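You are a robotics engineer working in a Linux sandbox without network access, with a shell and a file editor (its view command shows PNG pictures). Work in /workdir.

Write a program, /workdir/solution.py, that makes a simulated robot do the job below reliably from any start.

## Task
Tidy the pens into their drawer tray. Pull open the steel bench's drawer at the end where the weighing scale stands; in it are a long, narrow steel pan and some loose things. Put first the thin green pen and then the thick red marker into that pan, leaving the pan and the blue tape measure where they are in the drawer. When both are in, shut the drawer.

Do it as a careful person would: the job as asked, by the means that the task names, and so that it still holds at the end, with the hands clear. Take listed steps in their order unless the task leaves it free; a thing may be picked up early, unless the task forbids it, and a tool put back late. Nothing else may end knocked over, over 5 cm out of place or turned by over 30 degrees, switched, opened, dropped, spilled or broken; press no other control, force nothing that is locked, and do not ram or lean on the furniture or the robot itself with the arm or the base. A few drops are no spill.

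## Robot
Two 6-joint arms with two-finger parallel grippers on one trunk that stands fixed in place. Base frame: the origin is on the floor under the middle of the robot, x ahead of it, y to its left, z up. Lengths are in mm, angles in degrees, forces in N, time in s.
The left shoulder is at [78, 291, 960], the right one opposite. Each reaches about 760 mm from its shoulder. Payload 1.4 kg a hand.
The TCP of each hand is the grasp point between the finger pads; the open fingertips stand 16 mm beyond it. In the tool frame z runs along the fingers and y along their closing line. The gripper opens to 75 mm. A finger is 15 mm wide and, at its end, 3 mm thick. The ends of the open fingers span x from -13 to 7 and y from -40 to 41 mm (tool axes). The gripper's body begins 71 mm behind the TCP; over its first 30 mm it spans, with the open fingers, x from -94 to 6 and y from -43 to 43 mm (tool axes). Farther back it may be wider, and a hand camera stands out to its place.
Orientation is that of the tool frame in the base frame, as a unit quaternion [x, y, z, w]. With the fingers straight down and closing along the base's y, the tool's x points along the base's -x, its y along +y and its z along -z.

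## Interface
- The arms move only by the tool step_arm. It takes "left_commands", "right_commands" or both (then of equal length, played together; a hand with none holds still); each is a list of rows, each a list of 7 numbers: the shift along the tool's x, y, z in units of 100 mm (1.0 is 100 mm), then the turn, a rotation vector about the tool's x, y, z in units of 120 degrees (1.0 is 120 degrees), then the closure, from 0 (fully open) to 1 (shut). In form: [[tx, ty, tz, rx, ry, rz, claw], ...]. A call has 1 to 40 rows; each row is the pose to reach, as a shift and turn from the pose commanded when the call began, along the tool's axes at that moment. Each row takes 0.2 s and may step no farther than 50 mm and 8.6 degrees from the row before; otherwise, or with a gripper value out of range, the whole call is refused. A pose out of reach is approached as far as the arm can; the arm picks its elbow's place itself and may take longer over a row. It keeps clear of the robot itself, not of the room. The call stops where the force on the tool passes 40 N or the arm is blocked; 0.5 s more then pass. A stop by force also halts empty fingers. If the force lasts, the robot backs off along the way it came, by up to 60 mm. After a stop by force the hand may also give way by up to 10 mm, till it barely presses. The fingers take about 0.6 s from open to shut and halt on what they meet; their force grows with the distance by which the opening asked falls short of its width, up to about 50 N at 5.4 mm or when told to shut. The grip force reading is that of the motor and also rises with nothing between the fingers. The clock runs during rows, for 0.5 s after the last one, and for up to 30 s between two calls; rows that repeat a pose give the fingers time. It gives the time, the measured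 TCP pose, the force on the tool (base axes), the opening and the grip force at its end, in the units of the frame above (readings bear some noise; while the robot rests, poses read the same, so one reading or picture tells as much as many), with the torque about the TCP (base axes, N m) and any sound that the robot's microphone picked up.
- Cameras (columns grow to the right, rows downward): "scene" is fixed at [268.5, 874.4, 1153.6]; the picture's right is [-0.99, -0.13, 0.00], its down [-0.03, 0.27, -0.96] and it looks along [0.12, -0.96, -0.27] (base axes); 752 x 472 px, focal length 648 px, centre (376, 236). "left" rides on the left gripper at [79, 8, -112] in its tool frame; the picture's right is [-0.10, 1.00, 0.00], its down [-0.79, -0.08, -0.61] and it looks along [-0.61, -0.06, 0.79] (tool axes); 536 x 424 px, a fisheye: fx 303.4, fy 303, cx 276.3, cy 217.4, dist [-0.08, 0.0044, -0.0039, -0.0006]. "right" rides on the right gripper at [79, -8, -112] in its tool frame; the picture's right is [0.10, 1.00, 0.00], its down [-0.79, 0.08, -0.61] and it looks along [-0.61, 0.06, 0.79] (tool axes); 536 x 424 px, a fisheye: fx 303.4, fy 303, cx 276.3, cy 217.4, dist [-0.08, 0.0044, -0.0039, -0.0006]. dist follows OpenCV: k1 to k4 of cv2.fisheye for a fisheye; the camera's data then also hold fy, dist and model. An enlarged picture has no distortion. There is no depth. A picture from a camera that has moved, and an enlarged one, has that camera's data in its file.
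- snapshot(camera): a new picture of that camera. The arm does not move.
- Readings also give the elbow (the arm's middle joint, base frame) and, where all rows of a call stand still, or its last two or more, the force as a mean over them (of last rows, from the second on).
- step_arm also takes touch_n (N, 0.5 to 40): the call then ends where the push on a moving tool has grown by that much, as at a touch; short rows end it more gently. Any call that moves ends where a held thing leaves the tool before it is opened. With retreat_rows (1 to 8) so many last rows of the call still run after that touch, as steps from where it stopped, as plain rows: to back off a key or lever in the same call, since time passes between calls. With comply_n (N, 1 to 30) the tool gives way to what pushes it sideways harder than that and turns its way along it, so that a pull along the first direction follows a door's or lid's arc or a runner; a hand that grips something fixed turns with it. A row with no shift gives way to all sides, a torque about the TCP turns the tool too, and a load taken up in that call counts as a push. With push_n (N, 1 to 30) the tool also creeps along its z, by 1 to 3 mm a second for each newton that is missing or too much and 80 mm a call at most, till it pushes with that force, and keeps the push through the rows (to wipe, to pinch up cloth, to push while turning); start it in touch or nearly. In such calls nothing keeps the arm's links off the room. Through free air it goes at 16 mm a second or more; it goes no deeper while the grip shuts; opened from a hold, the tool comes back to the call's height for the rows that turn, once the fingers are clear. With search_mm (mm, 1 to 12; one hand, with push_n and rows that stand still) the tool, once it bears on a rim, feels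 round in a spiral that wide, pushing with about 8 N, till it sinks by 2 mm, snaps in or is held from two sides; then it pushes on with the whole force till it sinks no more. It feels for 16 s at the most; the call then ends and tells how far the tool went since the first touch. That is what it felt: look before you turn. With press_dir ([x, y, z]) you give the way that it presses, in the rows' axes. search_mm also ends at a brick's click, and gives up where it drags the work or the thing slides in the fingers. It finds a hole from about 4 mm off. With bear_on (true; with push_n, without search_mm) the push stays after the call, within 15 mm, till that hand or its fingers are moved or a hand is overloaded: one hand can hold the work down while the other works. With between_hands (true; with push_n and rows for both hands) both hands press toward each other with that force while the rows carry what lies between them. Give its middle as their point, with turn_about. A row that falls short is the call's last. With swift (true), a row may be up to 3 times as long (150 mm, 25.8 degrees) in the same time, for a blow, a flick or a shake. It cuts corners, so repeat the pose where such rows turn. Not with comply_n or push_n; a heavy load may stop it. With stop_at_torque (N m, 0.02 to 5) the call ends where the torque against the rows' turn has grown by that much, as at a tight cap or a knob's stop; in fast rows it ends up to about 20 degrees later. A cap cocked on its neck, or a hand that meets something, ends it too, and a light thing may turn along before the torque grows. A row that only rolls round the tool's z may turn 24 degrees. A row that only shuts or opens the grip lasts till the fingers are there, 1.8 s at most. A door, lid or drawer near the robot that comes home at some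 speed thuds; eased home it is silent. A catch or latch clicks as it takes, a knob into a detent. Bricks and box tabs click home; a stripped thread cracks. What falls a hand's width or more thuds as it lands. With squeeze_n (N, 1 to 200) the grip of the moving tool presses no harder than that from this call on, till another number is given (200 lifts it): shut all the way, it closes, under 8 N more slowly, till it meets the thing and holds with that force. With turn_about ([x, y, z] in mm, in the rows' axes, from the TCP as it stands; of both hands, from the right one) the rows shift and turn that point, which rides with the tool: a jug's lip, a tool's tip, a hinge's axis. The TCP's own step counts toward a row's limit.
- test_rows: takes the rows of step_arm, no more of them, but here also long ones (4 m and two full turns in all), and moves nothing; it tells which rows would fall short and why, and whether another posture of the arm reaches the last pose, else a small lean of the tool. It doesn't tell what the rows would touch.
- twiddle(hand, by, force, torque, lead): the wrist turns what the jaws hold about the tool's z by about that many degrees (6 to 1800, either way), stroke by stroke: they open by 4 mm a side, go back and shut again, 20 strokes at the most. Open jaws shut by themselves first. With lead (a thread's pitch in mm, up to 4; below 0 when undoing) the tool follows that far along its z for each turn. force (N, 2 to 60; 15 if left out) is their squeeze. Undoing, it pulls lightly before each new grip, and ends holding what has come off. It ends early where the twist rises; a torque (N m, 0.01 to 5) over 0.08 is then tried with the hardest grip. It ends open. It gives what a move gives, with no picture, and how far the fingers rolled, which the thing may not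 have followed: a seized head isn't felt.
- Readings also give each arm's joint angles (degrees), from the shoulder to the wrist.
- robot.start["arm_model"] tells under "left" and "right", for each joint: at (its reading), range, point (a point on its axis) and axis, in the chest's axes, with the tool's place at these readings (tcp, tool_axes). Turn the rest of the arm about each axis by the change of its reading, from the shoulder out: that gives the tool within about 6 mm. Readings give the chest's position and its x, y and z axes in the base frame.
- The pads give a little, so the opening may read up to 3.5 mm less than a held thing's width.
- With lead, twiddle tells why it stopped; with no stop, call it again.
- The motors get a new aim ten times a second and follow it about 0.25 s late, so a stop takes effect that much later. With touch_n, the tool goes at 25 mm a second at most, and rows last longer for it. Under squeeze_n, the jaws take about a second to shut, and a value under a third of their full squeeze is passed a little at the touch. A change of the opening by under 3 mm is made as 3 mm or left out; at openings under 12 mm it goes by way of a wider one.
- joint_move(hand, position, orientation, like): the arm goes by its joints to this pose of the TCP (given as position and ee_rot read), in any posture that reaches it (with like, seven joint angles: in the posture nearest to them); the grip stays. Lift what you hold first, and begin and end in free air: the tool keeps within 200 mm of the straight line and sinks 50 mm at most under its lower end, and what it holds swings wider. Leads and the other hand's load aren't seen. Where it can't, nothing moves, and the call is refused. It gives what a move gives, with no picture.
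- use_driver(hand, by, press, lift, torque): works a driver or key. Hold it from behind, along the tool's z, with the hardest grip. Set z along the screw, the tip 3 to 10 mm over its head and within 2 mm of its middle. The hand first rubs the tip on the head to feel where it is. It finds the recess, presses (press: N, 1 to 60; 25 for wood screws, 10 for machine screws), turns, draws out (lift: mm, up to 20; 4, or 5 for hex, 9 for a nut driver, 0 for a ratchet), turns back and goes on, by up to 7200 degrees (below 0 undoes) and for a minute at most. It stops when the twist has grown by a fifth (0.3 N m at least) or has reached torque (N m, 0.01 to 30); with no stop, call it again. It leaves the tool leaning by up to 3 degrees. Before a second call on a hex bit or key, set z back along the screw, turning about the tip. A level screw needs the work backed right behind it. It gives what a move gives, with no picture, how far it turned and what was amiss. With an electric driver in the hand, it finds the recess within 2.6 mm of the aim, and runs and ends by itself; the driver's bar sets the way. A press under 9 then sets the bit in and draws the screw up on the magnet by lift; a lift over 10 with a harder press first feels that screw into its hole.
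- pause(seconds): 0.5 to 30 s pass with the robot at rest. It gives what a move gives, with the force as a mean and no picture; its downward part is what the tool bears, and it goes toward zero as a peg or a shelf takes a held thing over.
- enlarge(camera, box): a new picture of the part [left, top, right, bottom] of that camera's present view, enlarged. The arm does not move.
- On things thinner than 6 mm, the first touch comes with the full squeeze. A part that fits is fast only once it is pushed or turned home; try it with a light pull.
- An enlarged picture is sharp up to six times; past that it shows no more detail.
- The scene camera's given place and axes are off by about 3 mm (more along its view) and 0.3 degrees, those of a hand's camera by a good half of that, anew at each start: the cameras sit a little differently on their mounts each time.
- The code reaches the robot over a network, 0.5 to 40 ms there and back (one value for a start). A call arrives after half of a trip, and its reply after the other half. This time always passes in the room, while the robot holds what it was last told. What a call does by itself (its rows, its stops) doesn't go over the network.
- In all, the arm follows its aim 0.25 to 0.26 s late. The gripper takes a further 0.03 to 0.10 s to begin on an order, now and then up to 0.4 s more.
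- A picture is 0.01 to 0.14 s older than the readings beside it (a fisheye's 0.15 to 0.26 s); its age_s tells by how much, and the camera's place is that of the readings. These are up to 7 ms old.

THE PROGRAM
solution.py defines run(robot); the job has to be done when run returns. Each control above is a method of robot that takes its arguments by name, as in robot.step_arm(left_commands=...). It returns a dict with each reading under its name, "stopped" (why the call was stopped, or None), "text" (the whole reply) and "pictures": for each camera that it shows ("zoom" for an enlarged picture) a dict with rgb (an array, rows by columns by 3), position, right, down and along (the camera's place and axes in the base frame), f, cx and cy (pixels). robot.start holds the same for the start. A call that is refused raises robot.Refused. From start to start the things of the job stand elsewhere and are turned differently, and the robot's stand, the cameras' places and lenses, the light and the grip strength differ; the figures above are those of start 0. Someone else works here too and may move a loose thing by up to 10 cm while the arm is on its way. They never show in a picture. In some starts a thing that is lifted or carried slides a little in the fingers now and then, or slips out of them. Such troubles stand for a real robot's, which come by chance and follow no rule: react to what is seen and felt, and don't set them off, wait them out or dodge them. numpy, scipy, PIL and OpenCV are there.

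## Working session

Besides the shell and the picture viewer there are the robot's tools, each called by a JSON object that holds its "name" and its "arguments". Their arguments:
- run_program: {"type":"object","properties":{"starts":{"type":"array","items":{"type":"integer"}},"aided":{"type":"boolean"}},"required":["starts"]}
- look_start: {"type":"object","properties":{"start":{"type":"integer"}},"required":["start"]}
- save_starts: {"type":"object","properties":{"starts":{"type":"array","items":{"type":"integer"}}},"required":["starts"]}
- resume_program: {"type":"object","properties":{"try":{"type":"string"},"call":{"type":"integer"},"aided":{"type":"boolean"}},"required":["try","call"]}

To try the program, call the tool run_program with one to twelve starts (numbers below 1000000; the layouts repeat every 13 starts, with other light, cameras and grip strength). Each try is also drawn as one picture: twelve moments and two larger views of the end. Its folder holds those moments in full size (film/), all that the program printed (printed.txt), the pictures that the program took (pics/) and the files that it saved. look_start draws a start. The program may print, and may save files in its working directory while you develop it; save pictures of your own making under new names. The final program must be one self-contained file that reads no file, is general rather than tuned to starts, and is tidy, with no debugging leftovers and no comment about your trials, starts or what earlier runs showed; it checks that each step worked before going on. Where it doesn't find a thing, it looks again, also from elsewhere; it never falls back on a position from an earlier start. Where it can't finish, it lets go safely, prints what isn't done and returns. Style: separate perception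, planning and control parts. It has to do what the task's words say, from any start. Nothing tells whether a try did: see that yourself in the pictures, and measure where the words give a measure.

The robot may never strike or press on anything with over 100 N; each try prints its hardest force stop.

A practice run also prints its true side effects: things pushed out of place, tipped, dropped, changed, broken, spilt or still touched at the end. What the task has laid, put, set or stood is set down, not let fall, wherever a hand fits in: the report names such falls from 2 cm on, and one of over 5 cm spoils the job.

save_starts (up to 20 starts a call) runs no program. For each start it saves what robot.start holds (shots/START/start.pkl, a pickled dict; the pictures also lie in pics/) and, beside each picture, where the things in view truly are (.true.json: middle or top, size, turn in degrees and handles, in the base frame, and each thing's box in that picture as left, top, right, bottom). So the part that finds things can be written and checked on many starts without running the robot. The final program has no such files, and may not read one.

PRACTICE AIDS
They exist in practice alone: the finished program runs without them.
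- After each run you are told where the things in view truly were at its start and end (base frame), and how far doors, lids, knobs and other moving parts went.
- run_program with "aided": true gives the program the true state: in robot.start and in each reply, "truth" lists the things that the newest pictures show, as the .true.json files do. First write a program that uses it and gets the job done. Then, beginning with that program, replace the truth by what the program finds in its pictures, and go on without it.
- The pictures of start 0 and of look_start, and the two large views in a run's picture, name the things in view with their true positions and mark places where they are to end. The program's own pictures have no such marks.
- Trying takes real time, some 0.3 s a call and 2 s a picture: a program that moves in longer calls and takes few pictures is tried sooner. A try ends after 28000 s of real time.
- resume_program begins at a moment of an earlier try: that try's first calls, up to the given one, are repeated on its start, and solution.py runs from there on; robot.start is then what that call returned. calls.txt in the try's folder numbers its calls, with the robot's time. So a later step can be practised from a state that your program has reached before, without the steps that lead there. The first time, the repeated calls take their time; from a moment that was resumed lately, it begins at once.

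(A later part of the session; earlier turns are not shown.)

```bash
cd /workdir && cat src/c_view.py src/d_filter.py
```

```text
# ======================================================================================
# Perception: pictures, and where the hand truly is
# ======================================================================================

def camera_pose(picture):
    axes = np.column_stack([picture["right"], picture["down"], picture["along"]])
    return Pose(np.array(picture["position"], float), Rot.from_matrix(axes).as_matrix())


class View:
    """A camera's picture. `reading` is the read pose of the hand that carries it (or of the fixed camera).

    Once the view is located, `tool` is that pose as it truly is in the drawer's frame, and `opening`
    tells how far the drawer was out.
    """

    def __init__(self, source, picture, reading, gap=None):
        self.source, self.reading = source, reading
        self.tool, self.opening = None, 0.0
        self.lens = {"fy": picture["f"], "dist": None, **picture}
        self.rgb = np.asarray(picture["rgb"])
        self.mount = reading.inverse().times(camera_pose(picture))
        self.tone = cv2.GaussianBlur(60 * np.log(self.rgb.astype(np.float32) + 25), (0, 0), 0.7)
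        self.free = self._free_pixels(gap)

    @property
    def eye(self):
        return self.tool.place(self.mount.at)

    def _distort(self, angle):
        k, square = self.lens["dist"], angle * angle
        return np.tan(angle) if k is None else angle * (1 + square * (k[0] + square * (k[1] + square * (k[2] + square * k[3]))))

    def project_from_tool(self, points):
        x, y, z = np.moveaxis(self.mount.local(points), -1, 0)
        radius = np.hypot(x, y) + 1e-9
        scale = self._distort(np.minimum(np.arctan2(radius, z), 1.4)) / radius
        return np.stack([self.lens["cx"] + self.lens["f"] * scale * x,
                         self.lens["cy"] + self.lens["fy"] * scale * y], axis=-1)

    def project(self, points, tool=None):
        return self.project_from_tool((tool or self.tool).local(points))

    def rays_in_tool(self, pixels):
        x = (pixels[..., 0] - self.lens["cx"]) / self.lens["f"]
        y = (pixels[..., 1] - self.lens["cy"]) / self.lens["fy"]
        radius = np.hypot(x, y) + 1e-9
        angles = np.linspace(0, 1.4, 300)
        angle = np.interp(radius, self._distort(angles), angles)
        sine = np.sin(angle) / radius
        return np.stack([x * sine, y * sine, np.cos(angle)], axis=-1) @ self.mount.axes.T

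    def on_level(self, pixels, height):
        """Where the pixels' rays meet a level plane."""
        rays = self.rays_in_tool(pixels) @ self.tool.axes.T
        return self.eye + rays * ((height - self.eye[2]) / np.minimum(rays[..., 2], -1e-3))[..., None]

    def _free_pixels(self, gap):
        """Pixels inside the lens circle that the hand itself does not cover."""
        free = np.full(self.rgb.shape[:2], gap is None, np.uint8)
        if gap is not None:
            cv2.circle(free, (round(self.lens["cx"]), round(self.lens["cy"])), round(0.93 * self.lens["f"]), 1, -1)
            body = grid([6, -40], np.linspace(-43, 43, 5), [-63, -110])
            for part in (finger_points(gap, 1), finger_points(gap, -1), body):
                outline = cv2.convexHull(np.round(self.project_from_tool(part)).astype(np.int32))
                cv2.fillConvexPoly(free, outline, 0)
        return cv2.erode(free, np.ones((7, 7), np.uint8), borderValue=0).astype(np.float32)

    @staticmethod
    def sample(image, pixels):
        flat = pixels.reshape(-1, pixels.shape[-2], 2).astype(np.float32)
        values = cv2.remap(image, flat, None, cv2.INTER_LINEAR, borderValue=0)
        return values.reshape(pixels.shape[:-1] + image.shape[2:])

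    def profiles(self, middles, spans, reach):
        """The picture across each short piece of line, at seven places along it, and where it is seen."""
        along = np.linspace(-0.5, 0.5, 7)[None, :, None, None] * spans[:, None, None]
        across = np.arange(-reach, reach + 1)[None, None, :, None] * normals_of(spans)[:, None, None]
        pixels = middles[:, None, None] + along + across
        seen = ndimage.minimum_filter1d(self.sample(self.free, pixels).min(axis=1), 3, axis=1) > 0.99
        return self.sample(self.tone, pixels), seen


def normals_of(spans):
    return unit(spans) @ [[0, 1], [-1, 0]]


def peaks_of(response, faint):
    """Local maxima of a response along its last axis, as evidence from 0 to 1."""
    response = np.maximum(response, 0)
    peaks = np.maximum(response - 0.7 * ndimage.uniform_filter1d(response, 7), 0)
    evidence = peaks ** 2 / (peaks ** 2 + faint ** 2) * (0.6 + 0.4 * peaks / (peaks + 6 * faint))
    return evidence * (response >= ndimage.maximum_filter1d(response, 3))


def step_evidence(tones, rising):
    """`rising` is 1 or -1 for each piece where it is known which side is the brighter, else 0."""
    slopes = ndimage.gaussian_filter1d(tones, 0.8, axis=2, order=1)
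    mean = slopes.mean(axis=1)
    sharp = np.linalg.norm(mean, axis=-1) - 0.35 * np.linalg.norm(slopes.std(axis=1), axis=-1)
    return peaks_of(sharp, 0.25) * np.where(mean.sum(axis=-1) * rising[:, None] < 0, 0.3, 1.0)


def ridge_evidence(tones):
    bends = -ndimage.gaussian_filter1d(tones.mean(axis=(1, 3)), 1.0, axis=1, order=2)
    light = tones.mean(axis=(1, 3))
    crest = light - np.maximum(np.roll(light, 3, axis=1), np.roll(light, -3, axis=1))
    return peaks_of(bends, 0.15) * (0.55 + 0.45 * ramp(crest, -1, 2))


def rod_evidence(tones, radii):
    """A shiny rod shows as a band full of streaks between two calm ones."""
    slopes = np.abs(ndimage.gaussian_filter1d(tones.mean(axis=3), 0.8, axis=2, order=1)).mean(axis=1)
    busy = ramp(ndimage.maximum_filter1d(slopes, 3), 0.4, 1.6)
    evidence = np.zeros_like(busy)
    for index, radius in enumerate(radii):
        calm = max(radius * 0.6, 3)
        offsets = np.abs(np.arange(-round(radius + calm + 1), round(radius + calm + 1) + 1))
        inside, outside = offsets <= radius, offsets > radius + 1
        evidence[index] = ndimage.correlate1d(busy[index], inside / inside.sum() - outside / outside.sum())
    return ramp(evidence, 0.1, 0.8)


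def hidden(eye, points, boxes):
    """Which points lie behind one of the boxes as seen from the eye."""
    rays = points - eye
    rays = np.where(np.abs(rays) < 1e-6, 1e-6, rays)
    last = 1 - 4 / np.linalg.norm(rays, axis=-1)
    behind = np.zeros(last.shape, bool)
    for low, high in boxes:
        first, second = (low - eye) / rays, (high - eye) / rays
        enter, leave = np.minimum(first, second).max(axis=-1), np.maximum(first, second).min(axis=-1)
        behind |= np.maximum(enter, 0) < np.minimum(leave, last)
    return behind


def hidden_by_pan(eye, points, pan):
    if pan is None:
        return np.zeros(points.shape[:-1], bool)
    eye, points = pan.local(eye), pan.local(points)
    below = points[..., 2] < PAN_RIM
    at_rim = points + (eye - points) * ((PAN_RIM - points[..., 2]) / (eye[2] - points[..., 2] + 1e-6))[..., None]
    inside = outline_distance(points, PAN_MOUTH, PAN_CORNER) < 0
    body = np.array([[[*-np.array(PAN_BOTTOM), FLOOR], [*PAN_BOTTOM, PAN_RIM]]])
    return below & np.where(inside, outline_distance(at_rim, PAN_MOUTH, PAN_CORNER) > 0,
                            (outline_distance(at_rim, PAN_OUTSIDE, PAN_CORNER) < 3) | hidden(eye, points, body))


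def soften(evidence, seen, width):
    """Widens each edge to a hump, scored against what a chance match would give."""
    humps = np.zeros_like(evidence)
    for shift in range(-int(2.5 * width), int(2.5 * width) + 1):
        rolled = ndimage.shift(evidence, (0, shift), order=0)
        humps = np.maximum(humps, rolled * np.exp(-0.5 * (shift / width) ** 2))
    chance = ((humps * seen).sum(axis=1) + 3) / (seen.sum(axis=1) + 15)
    return np.where(seen, humps - chance[:, None], 0.0)


class EdgeMatch:
    """Short pieces of a model's lines, scored as a linear function of the model's `size` parameters.

    `project(change, points, of_bench)` gives the pixels of the model's points after a change of these.
    """

    MARGIN = 16

    def __init__(self, view, eye, lines, ends, owners, project, size, reach):
        self.ends, self.owners, self.reach = ends, owners, reach
        looks, bright, of_bench = (np.array([getattr(line, name) for line in lines])[owners]
                                   for name in ("look", "bright", "of_bench"))
        middles, none = ends.mean(axis=1), np.zeros(size)
        origins = project(none, middles, of_bench)
        spans = project(none, ends[:, 1], of_bench) - project(none, ends[:, 0], of_bench)

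        def sideways(change, shift=0.0):
            return np.sum((project(change, middles + shift, of_bench) - origins) * normals_of(spans), axis=1)

        self.slopes = np.column_stack([sideways(step) * 10 for step in np.eye(size) / 10])
        self.rods = looks == "rod"
        aside = HANDLE_RADIUS * unit(np.cross(ends[:, 1] - ends[:, 0], middles - eye))
        self.radii = np.abs(sideways(none, aside)) * self.rods
        tones, seen = view.profiles(origins, spans, reach + self.MARGIN)
        evidence = step_evidence(tones, np.sign(sideways(none, bright / 2)))
        ridges = looks == "ridge"
        evidence[ridges] = np.maximum(ridge_evidence(tones[ridges]), 0.5 * evidence[ridges])
        evidence[self.rods] = rod_evidence(tones[self.rods], self.radii[self.rods])
        self.evidence, self.seen = (table[:, self.MARGIN:-self.MARGIN] for table in (evidence * seen, seen))
        self.weights = np.minimum(np.linalg.norm(spans, axis=1) / 16, 1.0) * np.where(self.rods, 2.5, 1.0)
        self.tables = {}

    def _lookup(self, table, changes):
        offsets = np.clip(changes @ self.slopes.T + self.reach, 0, 2 * self.reach - 1e-3)
        low = offsets.astype(int)
        rows = np.arange(len(table))
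        return table[rows, low] + (table[rows, low + 1] - table[rows, low]) * (offsets - low)

    def scores(self, changes, width):
        if width not in self.tables:
            self.tables[width] = soften(self.evidence, self.seen, width)
        return self._lookup(self.tables[width], changes) @ self.weights

    def hits(self, change):
        """How well each piece lies on an edge, from 0 to 1, and whether it is in the picture."""
        near = ndimage.maximum_filter1d(self.evidence, 3, axis=1)
        return self._lookup(near, change[None])[0], self._lookup(self.seen.astype(float), change[None])[0] > 0.5

    def share(self, change, chosen=True):
        """The share of the chosen pieces in the picture that lie on an edge."""
        hits, seen = self.hits(change)
        weights = self.weights * seen * chosen
        return weights @ hits / max(weights.sum(), 4.0)

    def information(self, change):
        """What the pieces that lie on an edge tell about the parameters; those of a line err together."""
        weights = self.weights * self.hits(change)[0] / (1 + self.radii ** 2 / 4)
        per_line = np.bincount(self.owners, weights)[self.owners]
        return (self.slopes.T * weights / (1 + per_line)) @ self.slopes


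def climb(score, starts, spreads, rng, samples=60, rounds=3):
    """Improves every start by random search; `spreads` pairs step sizes with edge widths."""
    best = starts
    for steps, width in spreads:
        for _ in range(rounds):
            trials = best[:, None] + rng.normal(size=(len(best), samples, len(steps))) @ steps.T
            trials[:, 0] = best
            values = score(trials.reshape(-1, best.shape[1]), width).reshape(len(best), samples)
            elite = np.take_along_axis(trials, np.argsort(-values, axis=1)[:, :samples // 10, None], axis=1)
            best = elite.mean(axis=1)
    return best, score(best, spreads[-1][1])


def pieces(lines, eye, angle=0.06):
    """Cuts lines into pieces that look about equally long; also gives each piece's line."""
    ends, owners = [], []
    for index, line in enumerate(lines):
        start, end = np.array([line.start, line.end], float)
        fine = np.linspace(start, end, 60)
        arc = np.r_[0, np.cumsum(np.linalg.norm(np.diff(unit(fine - eye), axis=0), axis=1))]
        if arc[-1] > 0.015:
            cuts = np.interp(np.linspace(0, arc[-1], int(arc[-1] / angle) + 2), arc, np.linspace(0, 1, 60))
            points = start + np.outer(cuts, end - start)
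            ends += list(zip(points, points[1:]))
            owners += [index] * (len(points) - 1)
    return np.array(ends), np.array(owners)


def furniture_match(view, tool, opening, reach, pan):
    """The furniture's edges for this hand pose; parameters are its shift, its turn and the opening."""
    eye = tool.place(view.mount.at)
    lines = furniture_lines(opening, eye)
    ends, owners = pieces(lines, eye)
    middles = ends.mean(axis=1)
    keep = ~hidden(eye, middles, solid_boxes(opening)) & ~hidden_by_pan(eye, middles, pan)
    half = np.array(view.free.shape[::-1]) / 2
    keep &= np.all(np.abs(view.project(middles, tool) - half) < half + 50, axis=1)

    def project(change, points, of_bench):
        return view.project(points + change[6] * np.outer(of_bench, AHEAD), tool.nudged(change))

    return EdgeMatch(view, eye, lines, ends[keep], owners[keep], project, 7, reach)


@dataclass
class Registration:
    tool: Pose
    opening: float
    information: np.ndarray
    score: float
    share: float
    handle_share: float


def register(view, tool, opening, covariance, pan=None, samples=12000, finalists=5):
    """Finds the hand's true pose and the drawer's opening, near the given ones, from the furniture's edges."""
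    rng = np.random.default_rng(0)
    precision = np.linalg.inv(covariance)

    def searcher(change, reach):
        match = furniture_match(view, tool.nudged(change), opening + change[6], reach, pan)
        stiffness = match.slopes.T @ match.slopes / len(match.slopes)

        def score(steps, width):
            total = steps + change
            return match.scores(steps, width) - 8 * np.log1p(np.sum(total @ precision * total, axis=1) / 16)

        def spread(pixels):
            return np.linalg.cholesky(np.linalg.inv(4 * precision + 7 * stiffness / pixels ** 2))

        return match, score, spread

    _, score, spread = searcher(np.zeros(7), 70)
    starts = 1.2 * rng.normal(size=(samples, 7)) @ np.linalg.cholesky(covariance).T
    starts = starts[np.argsort(-score(starts, 4.0))[:samples // 120]]
    starts, values = climb(score, starts, [(spread(6), 4.0), (spread(4), 2.5), (spread(2), 1.5)], rng)
    results = []
    for change in distinct(starts, values, spread(4), finalists):
        for widths in ((2.5, 1.5), (1.5, 1.0)):
            match, score, spread = searcher(change, 20)
            steps, values = climb(score, np.zeros((4, 7)), [(spread(1.2 * w), w) for w in widths], rng, 100, 4)
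            step = steps[np.argmax(values)]
            change = np.r_[tool.change_to(tool.nudged(change).nudged(step)), change[6] + step[6]]
        results.append(Registration(tool.nudged(change), opening + change[6], match.information(step),
< truncated lines 304-340 >
        """The handle's x and y in the base frame."""
        return self._parts("scene", self.state)[0].at[:2]

    def _parts(self, source, state):
        x, y, yaw, opening = state[:4]
        first = self.FIRST[source]
        return (level_pose(x, y, 0, yaw).shifted(-opening * heading(yaw)),
                state[first:first + 6] + state[first + 6:first + 12])

    def tool(self, source, reading, change=0.0):
        """The hand's true pose in the drawer's frame when it reads so."""
        drawer, error = self._parts(source, self.state + change)
        return drawer.inverse().times(reading.nudged(error))

    def reading(self, source, tool):
        """What the hand reads when it is truly at this pose in the drawer's frame."""
        drawer, error = self._parts(source, self.state)
        return drawer.times(tool).nudged(-error)

    def drawer_moved(self, outwards, doubt):
        self.state[3] += outwards
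        self.covariance[3, 3] += doubt ** 2

    def _passing(self, source):
        return slice(self.FIRST[source] + 6, self.FIRST[source] + 12)

    def _allow_for_motion(self, view):
        change = self.last_readings.get(view.source, view.reading).change_to(view.reading)
        self.last_readings[view.source] = view.reading
        keep = np.exp(-np.linalg.norm(change[:3]) / 200 - np.linalg.norm(change[3:]) / 50)
        part = self._passing(view.source)
        self.state[part] *= keep
        self.covariance[part] *= keep
        self.covariance[:, part] *= keep
        self.covariance[part, part] += (1 - keep ** 2) * np.diag(self.PASSING ** 2)
        self.drawer_moved(0.0, 1.4 * (self.opening > 20))

    def _jacobian(self, view):
        tool = self.tool(view.source, view.reading)
        return np.column_stack([np.r_[tool.change_to(self.tool(view.source, view.reading, step)), step[3]] * 100
                                for step in np.eye(len(self.state)) / 100])

    def match(self, view, pan=None):
        """Fits the furniture to the view, as far from the present estimate as its doubt allows."""
        self._allow_for_motion(view)
        jacobian = self._jacobian(view)
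        return register(view, self.tool(view.source, view.reading), self.opening,
                        jacobian @ self.covariance @ jacobian.T, pan)

    def learn(self, view, found):
        jacobian = self._jacobian(view)
        before = jacobian @ self.covariance @ jacobian.T
        after = np.linalg.inv(np.linalg.inv(before) + found.information)
        gain = self.covariance @ jacobian.T @ np.linalg.inv(before)
        self.state += gain @ np.r_[self.tool(view.source, view.reading).change_to(found.tool),
                                   found.opening - self.opening]
        self.covariance -= gain @ (before - after) @ gain.T
        return found

    def locate(self, view, pan):
        """Gives the view its true pose; a poor fit is tried again with more doubt."""
        found = self.match(view, pan)
        if found.share < 0.68:
            doubting, part = deepcopy(self), self._passing(view.source)
            doubting.covariance[part, part] += np.diag(self.LASTING ** 2) * 2
            doubting.drawer_moved(0.0, 6.0 * (self.opening > 20))
            other = doubting.match(view, pan)
            if other.score > found.score + 4:
                self.covariance, found = doubting.covariance, other
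        if found.share > 0.42:
            self.learn(view, found)
        view.tool, view.opening = self.tool(view.source, view.reading), self.opening
        return found


# ======================================================================================
# Perception: finding the drawer and the things in it
# ======================================================================================

def handle_candidates(view):
    """Likely places of the shut drawer's handle: sought at all distances, then along the bench."""
    def fit_at(distance):
        locator = Locator([distance, 0.0])
        return locator.learn(view, locator.match(view)), locator.handle

    def edge_score(tool):
        return furniture_match(view, tool, 0.0, 20, None).scores(grid([-3, 0, 3], [-4, 0, 4], *[[0]] * 5), 2.5).max()

    places = []
    for found, handle in sorted(map(fit_at, range(540, 790, 35)), key=lambda fit: -fit[0].score)[:3]:
        shifts = sorted(range(-252, 253, 12), key=lambda shift: -edge_score(found.tool.shifted(shift * LEFT)))
        places += [handle - [0, shift] for shift in shifts[:2]]
    return places


def find_drawer(views):
    """A Locator for the place of the shut drawer that suits all views best, or None if none shows it well."""
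    def trial(handle):
        locator = Locator(handle)
        return locator, [locator.learn(view, locator.match(view)) for view in views]

    locator, fits = max((trial(place) for view in views[:2] for place in handle_candidates(view)),
                        key=lambda result: sum(fit.score for fit in result[1]))
    return locator if any(fit.score > 15 and fit.share > 0.55 and fit.handle_share > 0.3 for fit in fits) else None


def pan_match(view, place, reach):
    """The rim's edges for a pan at x, y and yaw, if any are in view; the parameters are changes of these."""
    pan = pose_of(place, 0)
    eye, lines = pan.local(view.eye), pan_lines()
    ends, owners = pieces(lines, eye)
    keep = ~hidden(view.eye, pan.place(ends.mean(axis=1)), solid_boxes(view.opening))

    def project(change, points, _):
        return view.project(pose_of(place + change, 0).place(points))

    return EdgeMatch(view, eye, lines, ends[keep], owners[keep], project, 3, reach) if keep.sum() > 3 else None


@lru_cache(maxsize=8)
def pan_candidates(view, count=5):
    """Likely places (x, y, yaw) of the pan, from a plan of the picture at the height of its rim."""
    step, middle = 2.0, np.array([WALL_FRONT + 200, 0, 0])
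    ticks = np.arange(-330, 331, step)
    plan = grid(ticks, ticks, [PAN_RIM]).reshape(len(ticks), len(ticks), 3)
    points = plan + middle
    pixels = view.project(points)
    tone = view.sample(view.tone.mean(axis=2), pixels)
    valid = view.sample(view.free, pixels) * ~hidden(view.eye, points, solid_boxes(view.opening))
    valid = cv2.erode(valid * (points[..., 0] > WALL_FRONT), np.ones((3, 3)))
    long, short = np.round((np.array(PAN_MOUTH) - PAN_CORNER) * 2 / step).astype(int)
    found = []
    for yaw in np.arange(0, 180, 3.0):
        turned = plan @ turn(UP, yaw).T
        cells = ((turned[..., 1::-1] - ticks[0]) / step).astype(np.float32)
        image, seen = (cv2.remap(layer, cells, None, cv2.INTER_LINEAR) for layer in (tone, valid))
        total = 0
        for axis, length in ((0, short), (1, long)):
            slope = np.abs(ndimage.uniform_filter1d(np.gradient(image, axis=axis), 7, axis=1 - axis))
            peaks = np.maximum(slope - ndimage.uniform_filter1d(slope, 7, axis=axis), 0) * seen
            lines = length * ndimage.uniform_filter1d(peaks / (peaks + 0.5), length, axis=1 - axis)
            lines = ndimage.maximum_filter1d(lines, 3, axis=axis)
            total += sum(np.sqrt(np.maximum(np.roll(lines, outer, axis) * np.roll(lines, inner, axis), 0))
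                         + 0.25 * (np.roll(lines, outer, axis) + np.roll(lines, inner, axis))
                         for outer, inner in np.round(np.outer([1, -1], [PAN_OUTSIDE[axis], PAN_MOUTH[axis]])
                                                      / step).astype(int))
        centres = turned + middle
        extent = np.abs(turn(UP, yaw)[:2, :2]) @ PAN_MOUTH
        total *= (centres[..., 0] > WALL_FRONT + extent[0] - 8) & (centres[..., 0] < WALL_BACK - extent[0])
        total *= np.abs(centres[..., 1]) < WALL_HALF - extent[1] + 8
        best = np.unravel_index(np.argmax(total), total.shape)
        found.append([*centres[best][:2], yaw, total[best]])
    found = np.array(found)
    return distinct(found[:, :3], found[:, 3], np.diag([3.0, 3.0, 3.0]), count)


@dataclass
class Sighting:
    """A thing's pose, the score of its fit, and the share of its features that the pictures bear out."""
    pose: Pose = None
    score: float = 0.0
    share: float = 0.0


def fit_pan(views, place):
    """Fits the rim near a place; the share is that of the ends or of the sides, whichever is less."""
    rng = np.random.default_rng(0)
    for reach, widths in ((30, (4.0, 2.5, 1.5)), (14, (1.5, 1.0))):
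        matches = [match for match in (pan_match(view, place, reach) for view in views) if match]
        if not matches:
            return Sighting(pose_of(place, 0))
        starts = rng.normal(size=(8, 3)) * [1, 1, 0.4] * widths[0]
        steps, values = climb(lambda changes, width: sum(match.scores(changes, width) for match in matches),
                              starts, [(np.diag([0.6, 0.6, 0.3]) * width, width) for width in widths], rng)
        step = steps[np.argmax(values)]
        place = place + step
    share = min(max(match.share(step, match.owners % 2 == way) for match in matches) for way in (0, 1))
    return Sighting(pose_of(place, 0), values.max(), share)


def find_pan(views, known=None):
    """The pan as the views show it. It is taken to be near a known pose unless another fits clearly better."""
    best = max((fit_pan(views, place) for view in views[-3:] for place in pan_candidates(view)),
               key=lambda sighting: sighting.score)
    if known is None:
        return best
    near = fit_pan(views, place_of(known))
    return best if best.score > max(1.25 * near.score + 2, 12) and best.share > 0.42 else near


class Colours:
    """A view's colours, judged against the grey of the steel, and the pixels that show the drawer's floor."""

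    def __init__(self, view, pan):
        self.view = view
        height, width = view.free.shape
        pixels = grid(np.arange(0.5, height, 2), np.arange(0.5, width, 2))[:, ::-1].reshape(height // 2, -1, 2)
        points = view.on_level(pixels, FLOOR + 7)
        floor = (points[..., 0] > WALL_FRONT - 8) & (points[..., 0] < WALL_BACK)
        floor &= np.abs(points[..., 1]) < WALL_HALF + 8
        floor &= ~hidden(view.eye, points + 7 * unit(view.eye - points), solid_boxes(view.opening))
        floor &= ~hidden_by_pan(view.eye, points, pan)
        self.floor = view.free * cv2.resize(floor.astype(np.float32), (width, height))
        logs = np.log(cv2.GaussianBlur(view.rgb.astype(np.float32), (0, 0), 0.7) + 14)
        steel = logs[self.floor > 0.5] if self.floor.sum() > 500 else logs.reshape(-1, 3)
        self.logs = logs - np.median(steel - steel.mean(axis=1, keepdims=True), axis=0)
        light = logs.mean(axis=2)
        around = np.log(cv2.medianBlur(view.rgb.mean(axis=2).astype(np.uint8), 61).astype(np.float32) + 14)
        self.black = ramp(around - light, 0.15, 0.5)

    def vivid(self, channel, thresholds):
        others = np.delete(self.logs, channel, axis=2).max(axis=2)
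        return ramp(self.logs[..., channel] - others, *thresholds)


def blobs(image, smallest):
    """Middle pixels of the bright patches in an image, the largest first."""
    _, _, stats, middles = cv2.connectedComponentsWithStats((image > 0.5).astype(np.uint8))
    areas = stats[1:, cv2.CC_STAT_AREA]
    return middles[1:][[index for index in np.argsort(-areas) if areas[index] >= smallest]]


def find_tape(colours):
    """The place of the tape measure, known by the blue on its near side, or None."""
    view = colours.view
    for pixel in blobs(colours.vivid(2, (0.15, 0.4)) * colours.floor, 60):
        place = view.on_level(pixel, FLOOR + TAPE_HEIGHT / 2)
        place += 15 * unit((place - view.eye) * [1, 1, 0])
        if abs(place[1]) < WALL_HALF - 25:
            return place
    return None


class PenPattern:
    """Scores poses of a pen by where the picture has, and has not, its colour."""

    def __init__(self, kind, colours):
        self.view, mask = colours.view, colours.floor
        vivid = colours.vivid(kind.channel, kind.vivid)
        self.layers = np.dstack([vivid * mask, colours.black * mask, mask]).astype(np.float32)
        inside = np.array([-0.6, 0, 0.6]) * kind.radius
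        beside = np.array([-1, 1]) * (kind.radius + 2.5)
        groups = [(low, high, inside, (2 * weight, 0, -0.8 * weight)) for low, high, weight in kind.coloured]
        groups += [(low, high, beside, (-weight, 0, 0)) for low, high, weight in kind.coloured]
        groups += [(low, high, inside, (-1.2, 0, 0)) for low, high in kind.plain]
        groups += [(low, high, inside, (0, 0.6, -0.1)) for low, high in kind.black]
        cells, gains = [], []
        for low, high, across, gain in groups:
            cuts = np.linspace(low, high, round((high - low) / 2.5) + 1)
            cells.append(grid((cuts[1:] + cuts[:-1]) / 2, across))
            gains.append(np.tile(gain, (len(cells[-1]), 1)))
        self.cells, self.gains = np.vstack(cells), np.vstack(gains)
        self.gains = self.gains / np.maximum(self.gains.sum(axis=1), 0).sum()

    def _values(self, poses):
        axes = poses.axes[:, :, 0]
        across = unit(np.cross(axes, poses.at - self.view.eye))
        points = poses.at[:, None] + self.cells @ np.stack([axes, across], axis=1)
        return self.view.sample(self.layers, self.view.project(points))

    def scores(self, poses):
        """1 for a perfect match of the whole pen."""
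        return np.sum(self._values(poses) * self.gains, axis=(1, 2))

    def seen(self, pose):
        """The share of the pen's coloured parts that this view would show."""
        weights = np.maximum(self.gains[:, 0], 0)
        return weights @ self._values(pose[None])[0, :, 2] / weights.sum()


def find_pen(kind, colours, known=None):
    """The best fit of a pen that lies flat. It stays near a known pose unless another fits clearly better."""
    pattern, height = PenPattern(kind, colours), FLOOR + kind.radius + 0.5

    def fit(starts, stiffness=0.0):
        def score(places, _=None):
            return pattern.scores(pose_of(places, height)) - stiffness * np.sum((places - starts[0]) ** 2, axis=1)

        chosen = distinct(starts, score(starts), np.diag([4.0, 4.0, 8.0]), 6)
        places, values = climb(score, chosen, [(np.eye(3) * size, None) for size in (3.0, 1.2, 0.5)],
                               np.random.default_rng(0))
        pose = pose_of(places[np.argmax(values)], height)
        return Sighting(pose, pattern.scores(pose[None])[0], pattern.seen(pose))

    spots = np.concatenate([np.arange(low + 3, high, 10) for low, high, _ in kind.coloured])
    yaws, along = grid(np.arange(0, 360, 6), spots).T
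    starts = [np.column_stack([(colours.view.on_level(pixel, height) - along[:, None] * heading(yaws))[:, :2], yaws])
              for pixel in blobs(pattern.layers[..., 0], 12)[:5]]
    best = fit(np.vstack(starts)) if starts else Sighting()
    if known is None:
        return best
    near = fit(place_of(known)[None], 0.0007)
    return best if best.score > max(near.score + 0.15, 0.3) else near
```

```bash
cd /workdir && sed -n 295,317p src/c_view.py; sed -n 1,25p src/d_filter.py; cat src/e_plan.py
```

```text
    starts, values = climb(score, starts, [(spread(6), 4.0), (spread(4), 2.5), (spread(2), 1.5)], rng)
    results = []
    for change in distinct(starts, values, spread(4), finalists):
        for widths in ((2.5, 1.5), (1.5, 1.0)):
            match, score, spread = searcher(change, 20)
            steps, values = climb(score, np.zeros((4, 7)), [(spread(1.2 * w), w) for w in widths], rng, 100, 4)
            step = steps[np.argmax(values)]
            change = np.r_[tool.change_to(tool.nudged(change).nudged(step)), change[6] + step[6]]
        results.append(Registration(tool.nudged(change), opening + change[6], match.information(step),
                                    values.max(), match.share(step), match.share(step, match.rods)))
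    return max(results, key=lambda result: result.score)


def distinct(candidates, values, scale, count):
    """The best candidates that differ from each other by more than the given scale."""
    chosen = []
    whitened = candidates @ np.linalg.inv(scale).T
    for index in np.argsort(-values):
        if len(chosen) < count and all(np.linalg.norm(whitened[index] - whitened[i]) > 2.5 for i in chosen):
            chosen.append(index)
    return candidates[chosen]


class Locator:
    """A Kalman filter over the bench's place and yaw, the drawer's opening and each source's pose error.

    An error (a shift and a turn, in base axes) has a lasting part and one that changes as the hand moves.
    """

    LASTING = np.array([4.5, 4.5, 4.5, 2.3, 2.3, 2.5])
    PASSING = np.array([3.0, 3.0, 3.0, 0.9, 1.0, 1.3])
    FIXED_CAMERA = np.array([3.5, 4.5, 3.5, 0.35, 0.35, 0.35])
    FIRST = {"left": 4, "right": 16, "scene": 28}

    def __init__(self, handle):
        hand = np.r_[self.LASTING, self.PASSING]
        self.covariance = np.diag(np.r_[15, 20, 0.5, 0.5, hand, hand, self.FIXED_CAMERA, np.zeros(6)] ** 2)
        self.state = np.r_[handle, np.zeros(len(self.covariance) - 2)]
        self.last_readings = {}

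    @property
    def opening(self):
        return self.state[3]

    @property
    def handle(self):
        """The handle's x and y in the base frame."""
        return self._parts("scene", self.state)[0].at[:2]
# ======================================================================================
# Planning
# ======================================================================================

HOVER, LOW_HOVER = 95.0, 28.0      # how high the hand waits over a grip or a release
RELEASE_PLAY = 11.0                # how much wider than a pen the fingers open to let it go


class Kinematics:
    """Closed-form kinematics of one arm: a yaw joint, three pitch joints, wrist yaw and roll."""

    JOINTS = [0, 1, 3, 4, 5, 6]

    def __init__(self, start, side):
        model, chest = start["arm_model"][side], np.array(start["chest position"])
        self.at, self.limits, points, axes = (np.array(model[key])[self.JOINTS]
                                              for key in ("at", "range", "point", "axis"))
        self.base, self.axes = points[0] + chest, unit(axes)
        self.tool = Rot.from_matrix(np.array(model["tool_axes"]).T).as_matrix()
        wrist = points[5] + self.axes[5] * ((points[4] - points[5]) @ self.axes[5])
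        self.wrist_in_tool = (wrist - model["tcp"]) @ self.tool
        self.outward = np.cross(self.axes[1], UP)
        chain = np.vstack([points[1:4], wrist]) - points[0]
        planar = np.column_stack([chain @ self.outward, chain[:, 2]])
        links = np.diff(planar, axis=0)
        self.shoulder, self.lengths = planar[0], np.linalg.norm(links, axis=1)
        self.pitches = np.degrees(np.arctan2(links[:, 0], links[:, 1]))

    def orientations(self, joints):
        axes = np.eye(3)
        for axis, change in zip(self.axes, (joints - self.at).T):
            axes = axes @ turn(axis, change)
        return axes @ self.tool

    def _wrist(self, poses):
        wrist = poses.at + poses.axes @ self.wrist_in_tool - self.base
        return wrist, unit(wrist * [1, 1, 0])

    def wrist_motors(self, poses):
        """The middles of the two wrist motors, in tool axes."""
        pitch_axis = np.cross(UP, self._wrist(poses)[1])
        yaw_axis = unit(np.cross(poses.axes[:, :, 2], pitch_axis))
        offsets = np.stack([65 * yaw_axis, self.lengths[2] * np.cross(yaw_axis, pitch_axis)], axis=1)
        return self.wrist_in_tool + offsets @ poses.axes

    def inverse(self, poses):
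        """Joint angles for an array of poses, and the degrees left to the nearest limit."""
        wrist, outward = self._wrist(poses)
        yaw = np.degrees(np.arctan2(np.cross(self.outward, outward)[:, 2], outward @ self.outward))
        hand = np.arctan2(np.sum(poses.axes[:, :, 2] * outward, axis=1), poses.axes[:, 2, 2]) % (2 * np.pi)
        upper, fore, last = self.lengths
        ahead = np.hypot(wrist[:, 0], wrist[:, 1]) - last * np.sin(hand) - self.shoulder[0]
        above = wrist[:, 2] - last * np.cos(hand) - self.shoulder[1]
        span = np.hypot(ahead, above)
        bend = np.arccos(np.clip((span ** 2 - upper ** 2 - fore ** 2) / (2 * upper * fore), -1, 1))
        first = np.arctan2(ahead, above) - np.arctan2(fore * np.sin(bend), upper + fore * np.cos(bend))
        pitch = np.degrees(np.column_stack([first, first + bend, hand])) - self.pitches
        rest = transposed(turn(UP, yaw) @ turn(self.axes[1], pitch[:, 2])) @ poses.axes @ self.tool.T
        yaw_axis, roll_axis = self.axes[4:]
        across = np.cross(yaw_axis, roll_axis)
        swing = np.degrees(np.arctan2(rest @ roll_axis @ across, rest @ roll_axis @ roll_axis))
        rolled = transposed(turn(yaw_axis, swing)) @ rest @ yaw_axis
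        roll = np.degrees(np.arctan2(-rolled @ across, rolled @ yaw_axis))
        joints = self.at + np.column_stack([yaw * self.axes[0][2], np.diff(pitch, prepend=0.0), swing, roll])
        middle = self.limits.mean(axis=1)
        joints = middle + wrap(joints - middle)
        spare = np.minimum(joints - self.limits[:, 0], self.limits[:, 1] - joints).min(axis=1)
        return joints, np.minimum(spare, (upper + fore - span) / 2)


def facing_drawer(pitch):
    """Tool axes that point at the drawer's front, this far below level, with one finger over the other."""
    return turn(LEFT, pitch) @ np.column_stack([-LEFT, -UP, AHEAD])


def handle_pose(pitch, back=0.0):
    """The hand round the handle's bar, or so far back from there."""
    axes = facing_drawer(pitch)
    return Pose(np.array([0, -40, HANDLE_HEIGHT]) + (3 - back) * axes[:, 2], axes)


def pushing_poses(advance, handle_x):
    """Fingertips so far beyond the drawer's front; the nearer the robot, the steeper the hand must stand."""
    axes = facing_drawer(np.interp(handle_x + advance, [290, 560], [62, 38]))
    tips = np.array([PANEL_FRONT - 2, -40, HANDLE_HEIGHT + 27]) + np.multiply.outer(advance, AHEAD)
    return Pose(tips - FINGERTIP * axes[..., 2], axes)


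def resting_pose(side):
    """Where an idle hand waits, in the base frame."""
    return Pose(np.array([250.0, 430.0 * SIDES[side], 990.0]), turn(UP, 30 * SIDES[side]) @ FINGERS_DOWN)


def front_viewpoints():
    """Poses of the right hand, in the base frame, whose camera faces the bench from well away."""
    for y, z, pitch in ((-70, 950, 40), (-200, 900, 50), (40, 920, 45)):
        axes = turn(LEFT, -pitch) @ FINGERS_DOWN
        yield Pose(np.array([320, y, z]) - axes @ CAMERA_IN_TOOL, axes)


@dataclass
class Visit:
    """The hand down at a pen: its pose relative to the pen, the fingers' gap and the way up per mm of rise."""
    side: str
    kind: Kind
    pen: Pose
    hand: Pose
    gap: np.ndarray
    way_up: np.ndarray

    def tool(self, rise=0.0):
        return self.pen.times(self.hand).shifted(rise * self.way_up)

    def held(self):
        """Points along the gripped pen's middle line, in tool axes."""
        reach = self.kind.half_length - self.kind.radius / 2
        return self.hand.inverse().place(np.outer(np.linspace(-1, 1, 7), reach * AHEAD))


def penalty(margin, scale):
    return np.where(margin > 0, np.exp(-np.abs(margin) / scale), 1 - 2 * margin / scale)


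def cheapest(cost, ranges, samples=400, rounds=7):
    """Minimises a cost over a box of parameters by the cross-entropy method; gives the cost and these."""
    rng, (low, high) = np.random.default_rng(0), np.array(ranges, float).T
    trials = rng.uniform(low, high, (2 * samples, len(low)))
    for _ in range(rounds):
        values = cost(trials)
        elite = trials[np.argsort(values)[:samples // 10]]
        trials = np.clip(rng.normal(elite.mean(axis=0), 1.15 * elite.std(axis=0), (samples, len(low))), low, high)
        trials[:5] = elite[:5]
    return values.min(), elite[0]


class Planner:
    """Chooses grips, places in the pan, viewpoints and routes that the arms reach with room to spare."""

    BALLS, RADII, SPREAD = hand_balls()
    MOTOR_RADIUS = 42.0
    LAY_RANGES = [(-35, 35), (-42, 42), (-35, 35), (-45, 45), (-8, 8), (0, 1)]

    def __init__(self, arms, locator, contents):
        self.arms, self.locator, self.contents = arms, locator, contents

    def _distance(self, points, ignored):
        """Signed distance from the furniture and the contents, but for the floor and the ignored pen."""
        x, y, z = np.moveaxis(points, -1, 0)
        to_bench = self.locator.opening + BENCH_FRONT - x
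        distances = [corner_distance(np.maximum(np.minimum(x - WALL_FRONT, WALL_HALF - np.abs(y)), -10 - x),
                                     z - WALL_TOP),
                     corner_distance(np.abs(x - PANEL_FRONT) - (PANEL_BACK - PANEL_FRONT), z - PANEL_TOP),
                     corner_distance(to_bench, np.maximum(z - BENCH_TOP, BENCH_UNDERSIDE - z)),
                     to_bench + 70]
        if self.contents.pan is not None:
            local = self.contents.pan.local(points)
            slope = (PAN_MOUTH[1] - PAN_BOTTOM[1] + 1) * ramp(PAN_RIM - z, 0, PAN_RIM - PAN_FLOOR)
            wall = np.maximum(outline_distance(local, PAN_OUTSIDE, PAN_CORNER),
                              -outline_distance(local, PAN_MOUTH, PAN_CORNER) - slope)
            distances.append(corner_distance(wall, z - PAN_RIM))
        if self.contents.tape is not None:
            distances.append(corner_distance(np.hypot(x - self.contents.tape[0], y - self.contents.tape[1])
                                             - TAPE_RADIUS, z - FLOOR - TAPE_HEIGHT))
        for kind, pen in self.contents.pens.items():
            if kind is not ignored:
                along, across, up = np.moveaxis(pen.local(points), -1, 0)
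                beyond = np.maximum(np.abs(along) - kind.half_length, 0)
                distances.append(np.sqrt(beyond ** 2 + across ** 2 + up ** 2) - kind.radius + 3)
        return np.minimum.reduce(distances)

    def _margins(self, side, tools, gap, kind=None, held=None):
        """For each pose: the room round the fingertips, the rest of the hand and a held pen; the joints' spare."""
        readings = self.locator.reading(side, tools)

        def room(centres, radii):
            return self._distance(tools.place(centres), kind) - radii

        hand = room(self.BALLS + np.multiply.outer(gap, self.SPREAD), self.RADII)
        motors = room(self.arms[side].wrist_motors(readings), self.MOTOR_RADIUS)
        tips = self.BALLS[:, 2] > -10
        return np.array([hand[:, tips].min(axis=1), np.hstack([hand[:, ~tips], motors]).min(axis=1),
                         np.full(len(hand), 100.0) if held is None else room(held, kind.radius).min(axis=1),
                         self.arms[side].inverse(readings)[1]])

    def _visit_cost(self, visit, lowest_held):
        margins = [self._margins(visit.side, visit.tool(rise), visit.gap, visit.kind,
                                 visit.held() if rise >= lowest_held else None) for rise in (0, 30, 60, HOVER)]
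        return [6, 9, 6, 9] @ penalty(np.min(margins, axis=0), np.array([[4.5], [6.0], [5.5], [4.0]]))

    @staticmethod
    def _way_up(tool_axes, slant):
        return UP + slant[..., None] * (tool_axes[..., 2] / tool_axes[..., 2:, 2] - UP)

    @staticmethod
    def _grip_ranges(kind):
        steepest = np.degrees(np.arcsin((kind.radius - 2.3) / (kind.radius + 3)))
        return [kind.grip_range, (-25, 36), (-steepest, steepest), (6, 30), (0, 1)]

    def _grip(self, side, kind, flip, numbers):
        """The hand on a pen, fingertips on the floor: so far along, leaning along it and rolled about it."""
        along, lean, roll, play, slant = numbers.T
        axes = turn(UP, flip) @ turn(AHEAD, roll) @ turn(LEFT, lean) @ FINGERS_DOWN
        tips = grid([-8, 7], [-kind.radius - 3, kind.radius + 3], [FINGERTIP])
        depth = ((axes[..., 2, :] @ tips.T).min(axis=-1) + kind.radius) / axes[..., 2, 2]
        hand = Pose(np.multiply.outer(along, AHEAD) - depth[..., None] * axes[..., 2], axes)
        pen = self.contents.pens[kind]
        return Visit(side, kind, pen, hand, 2 * kind.radius + play, self._way_up(pen.axes @ axes, slant))

    def _grip_cost(self, grip, numbers):
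        along, lean, roll, play, _ = numbers.T
        steepest = self._grip_ranges(grip.kind)[2][1]
        return (self._visit_cost(grip, 60) + 8 * penalty(play / 2, 3.5) + (play / 45) ** 2
                + (along / 45) ** 2 + (lean / 45) ** 2 + 2 * (roll / steepest) ** 4 + (roll / 40) ** 2)

    def _lay(self, grip, flip, numbers):
        """The gripped pen in the pan, so that it or the opened fingers just touch the bottom."""
        along, across, yaw, roll, tilt, slant = numbers.T
        pen = self.contents.pan.times(level_pose(along, across, 0, yaw + flip))
        pen = Pose(pen.at, pen.axes @ turn(LEFT, tilt) @ turn(AHEAD, roll))
        tool, gap = pen.times(grip.hand), 2 * grip.kind.radius + RELEASE_PLAY
        lowest = np.minimum(tool.place(self.BALLS + gap * self.SPREAD)[..., 2].min(axis=-1),
                            tool.place(grip.held())[..., 2].min(axis=-1) - grip.kind.radius)
        return Visit(grip.side, grip.kind, pen.shifted(np.multiply.outer(PAN_FLOOR - lowest, UP)), grip.hand,
                     gap, self._way_up(tool.axes, slant))

    def _lay_cost(self, lay, numbers):
        along, across, yaw, _, tilt, _ = numbers.T
        drop = lay.pen.at[:, 2] - PAN_FLOOR - lay.kind.radius
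        lane = 0 if lay.kind is PENS[-1] else ((np.abs(across) - 22) / 25) ** 2 + (yaw / 20) ** 2
        return self._visit_cost(lay, 0) + (drop / 9) ** 2 + (tilt / 12) ** 2 + (along / 50) ** 2 + lane

    def grip(self, kind):
        """The grip, by either hand, that best allows both taking the pen and laying it in the pan."""
        ranges, options = self._grip_ranges(kind), []
        for side, flip, lay_flip in product(SIDES, (0, 180), (0, 180)):
            def cost(numbers):
                first, second = np.split(numbers, [len(ranges)], axis=1)
                grips = self._grip(side, kind, flip, first)
                return self._grip_cost(grips, first) + self._lay_cost(self._lay(grips, lay_flip, second), second)

            value, numbers = cheapest(cost, ranges + self.LAY_RANGES)
            options.append((value, self._grip(side, kind, flip, numbers[:len(ranges)])))
        return self._checked(options, f"take the {kind.name}")

    def lay(self, grip):
        """The best way to lay the gripped pen in the pan."""
        options = []
        for flip in (0, 180):
            value, numbers = cheapest(lambda trials: self._lay_cost(self._lay(grip, flip, trials), trials),
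                                      self.LAY_RANGES)
            options.append((value, self._lay(grip, flip, numbers)))
        return self._checked(options, f"lay the {grip.kind.name} in the pan")

    @staticmethod
    def _checked(options, purpose):
        value, visit = min(options, key=lambda option: option[0])
        if value > 40:
            raise Setback(f"there is no room to {purpose}")
        return visit

    def viewpoint(self, side, index):
        """One of four poses, as high as the arm goes, whose camera looks into this side of the open drawer."""
        x, y, yaw = ((72, 130, 0), (98, 195, -35), (168, 210, -80), (138, 20, 70))[index]
        axes = turn(UP, yaw * SIDES[side]) @ FINGERS_DOWN
        eyes = grid([x], [y * SIDES[side]], np.arange(1095, 1010, -5))
        tools = Pose(eyes - axes @ CAMERA_IN_TOOL, np.tile(axes, (len(eyes), 1, 1)))
        return tools[np.argmax(np.minimum(self._margins(side, tools, 0.0)[-1], 5))]

    def route(self, side, start, goal, gap, grip=None):
        """Poses from start to goal: the wrist turns as its joints allow, and the line bows round obstacles."""
        arm, line = self.arms[side], straight(start, goal)
        joints = arm.inverse(self.locator.reading(side, line[[0, -1]]))[0]
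        axes = self.locator.tool(side, Pose(line.at, arm.orientations(np.linspace(*joints, len(line.at))))).axes
        axes[[0, -1]] = start.axes, goal.axes
        swell = np.sin(np.linspace(0, np.pi, len(line.at))) ** 0.7
        load = (grip.kind, grip.held()) if grip else ()

        def bowed(bow):
            return Pose(line.at + np.outer(swell, bow), axes)

        def cost(bow):
            margins = self._margins(side, bowed(bow)[5::9], gap, *load)
            return 40 * penalty(margins, np.array([[8.0], [8.0], [8.0], [2.0]])).mean() + np.linalg.norm(bow) / 150

        return bowed(min(grid([-50, 0, 50], [-50, 0, 50], [-40, 0, 20, 45, 80, 130]), key=cost))
```

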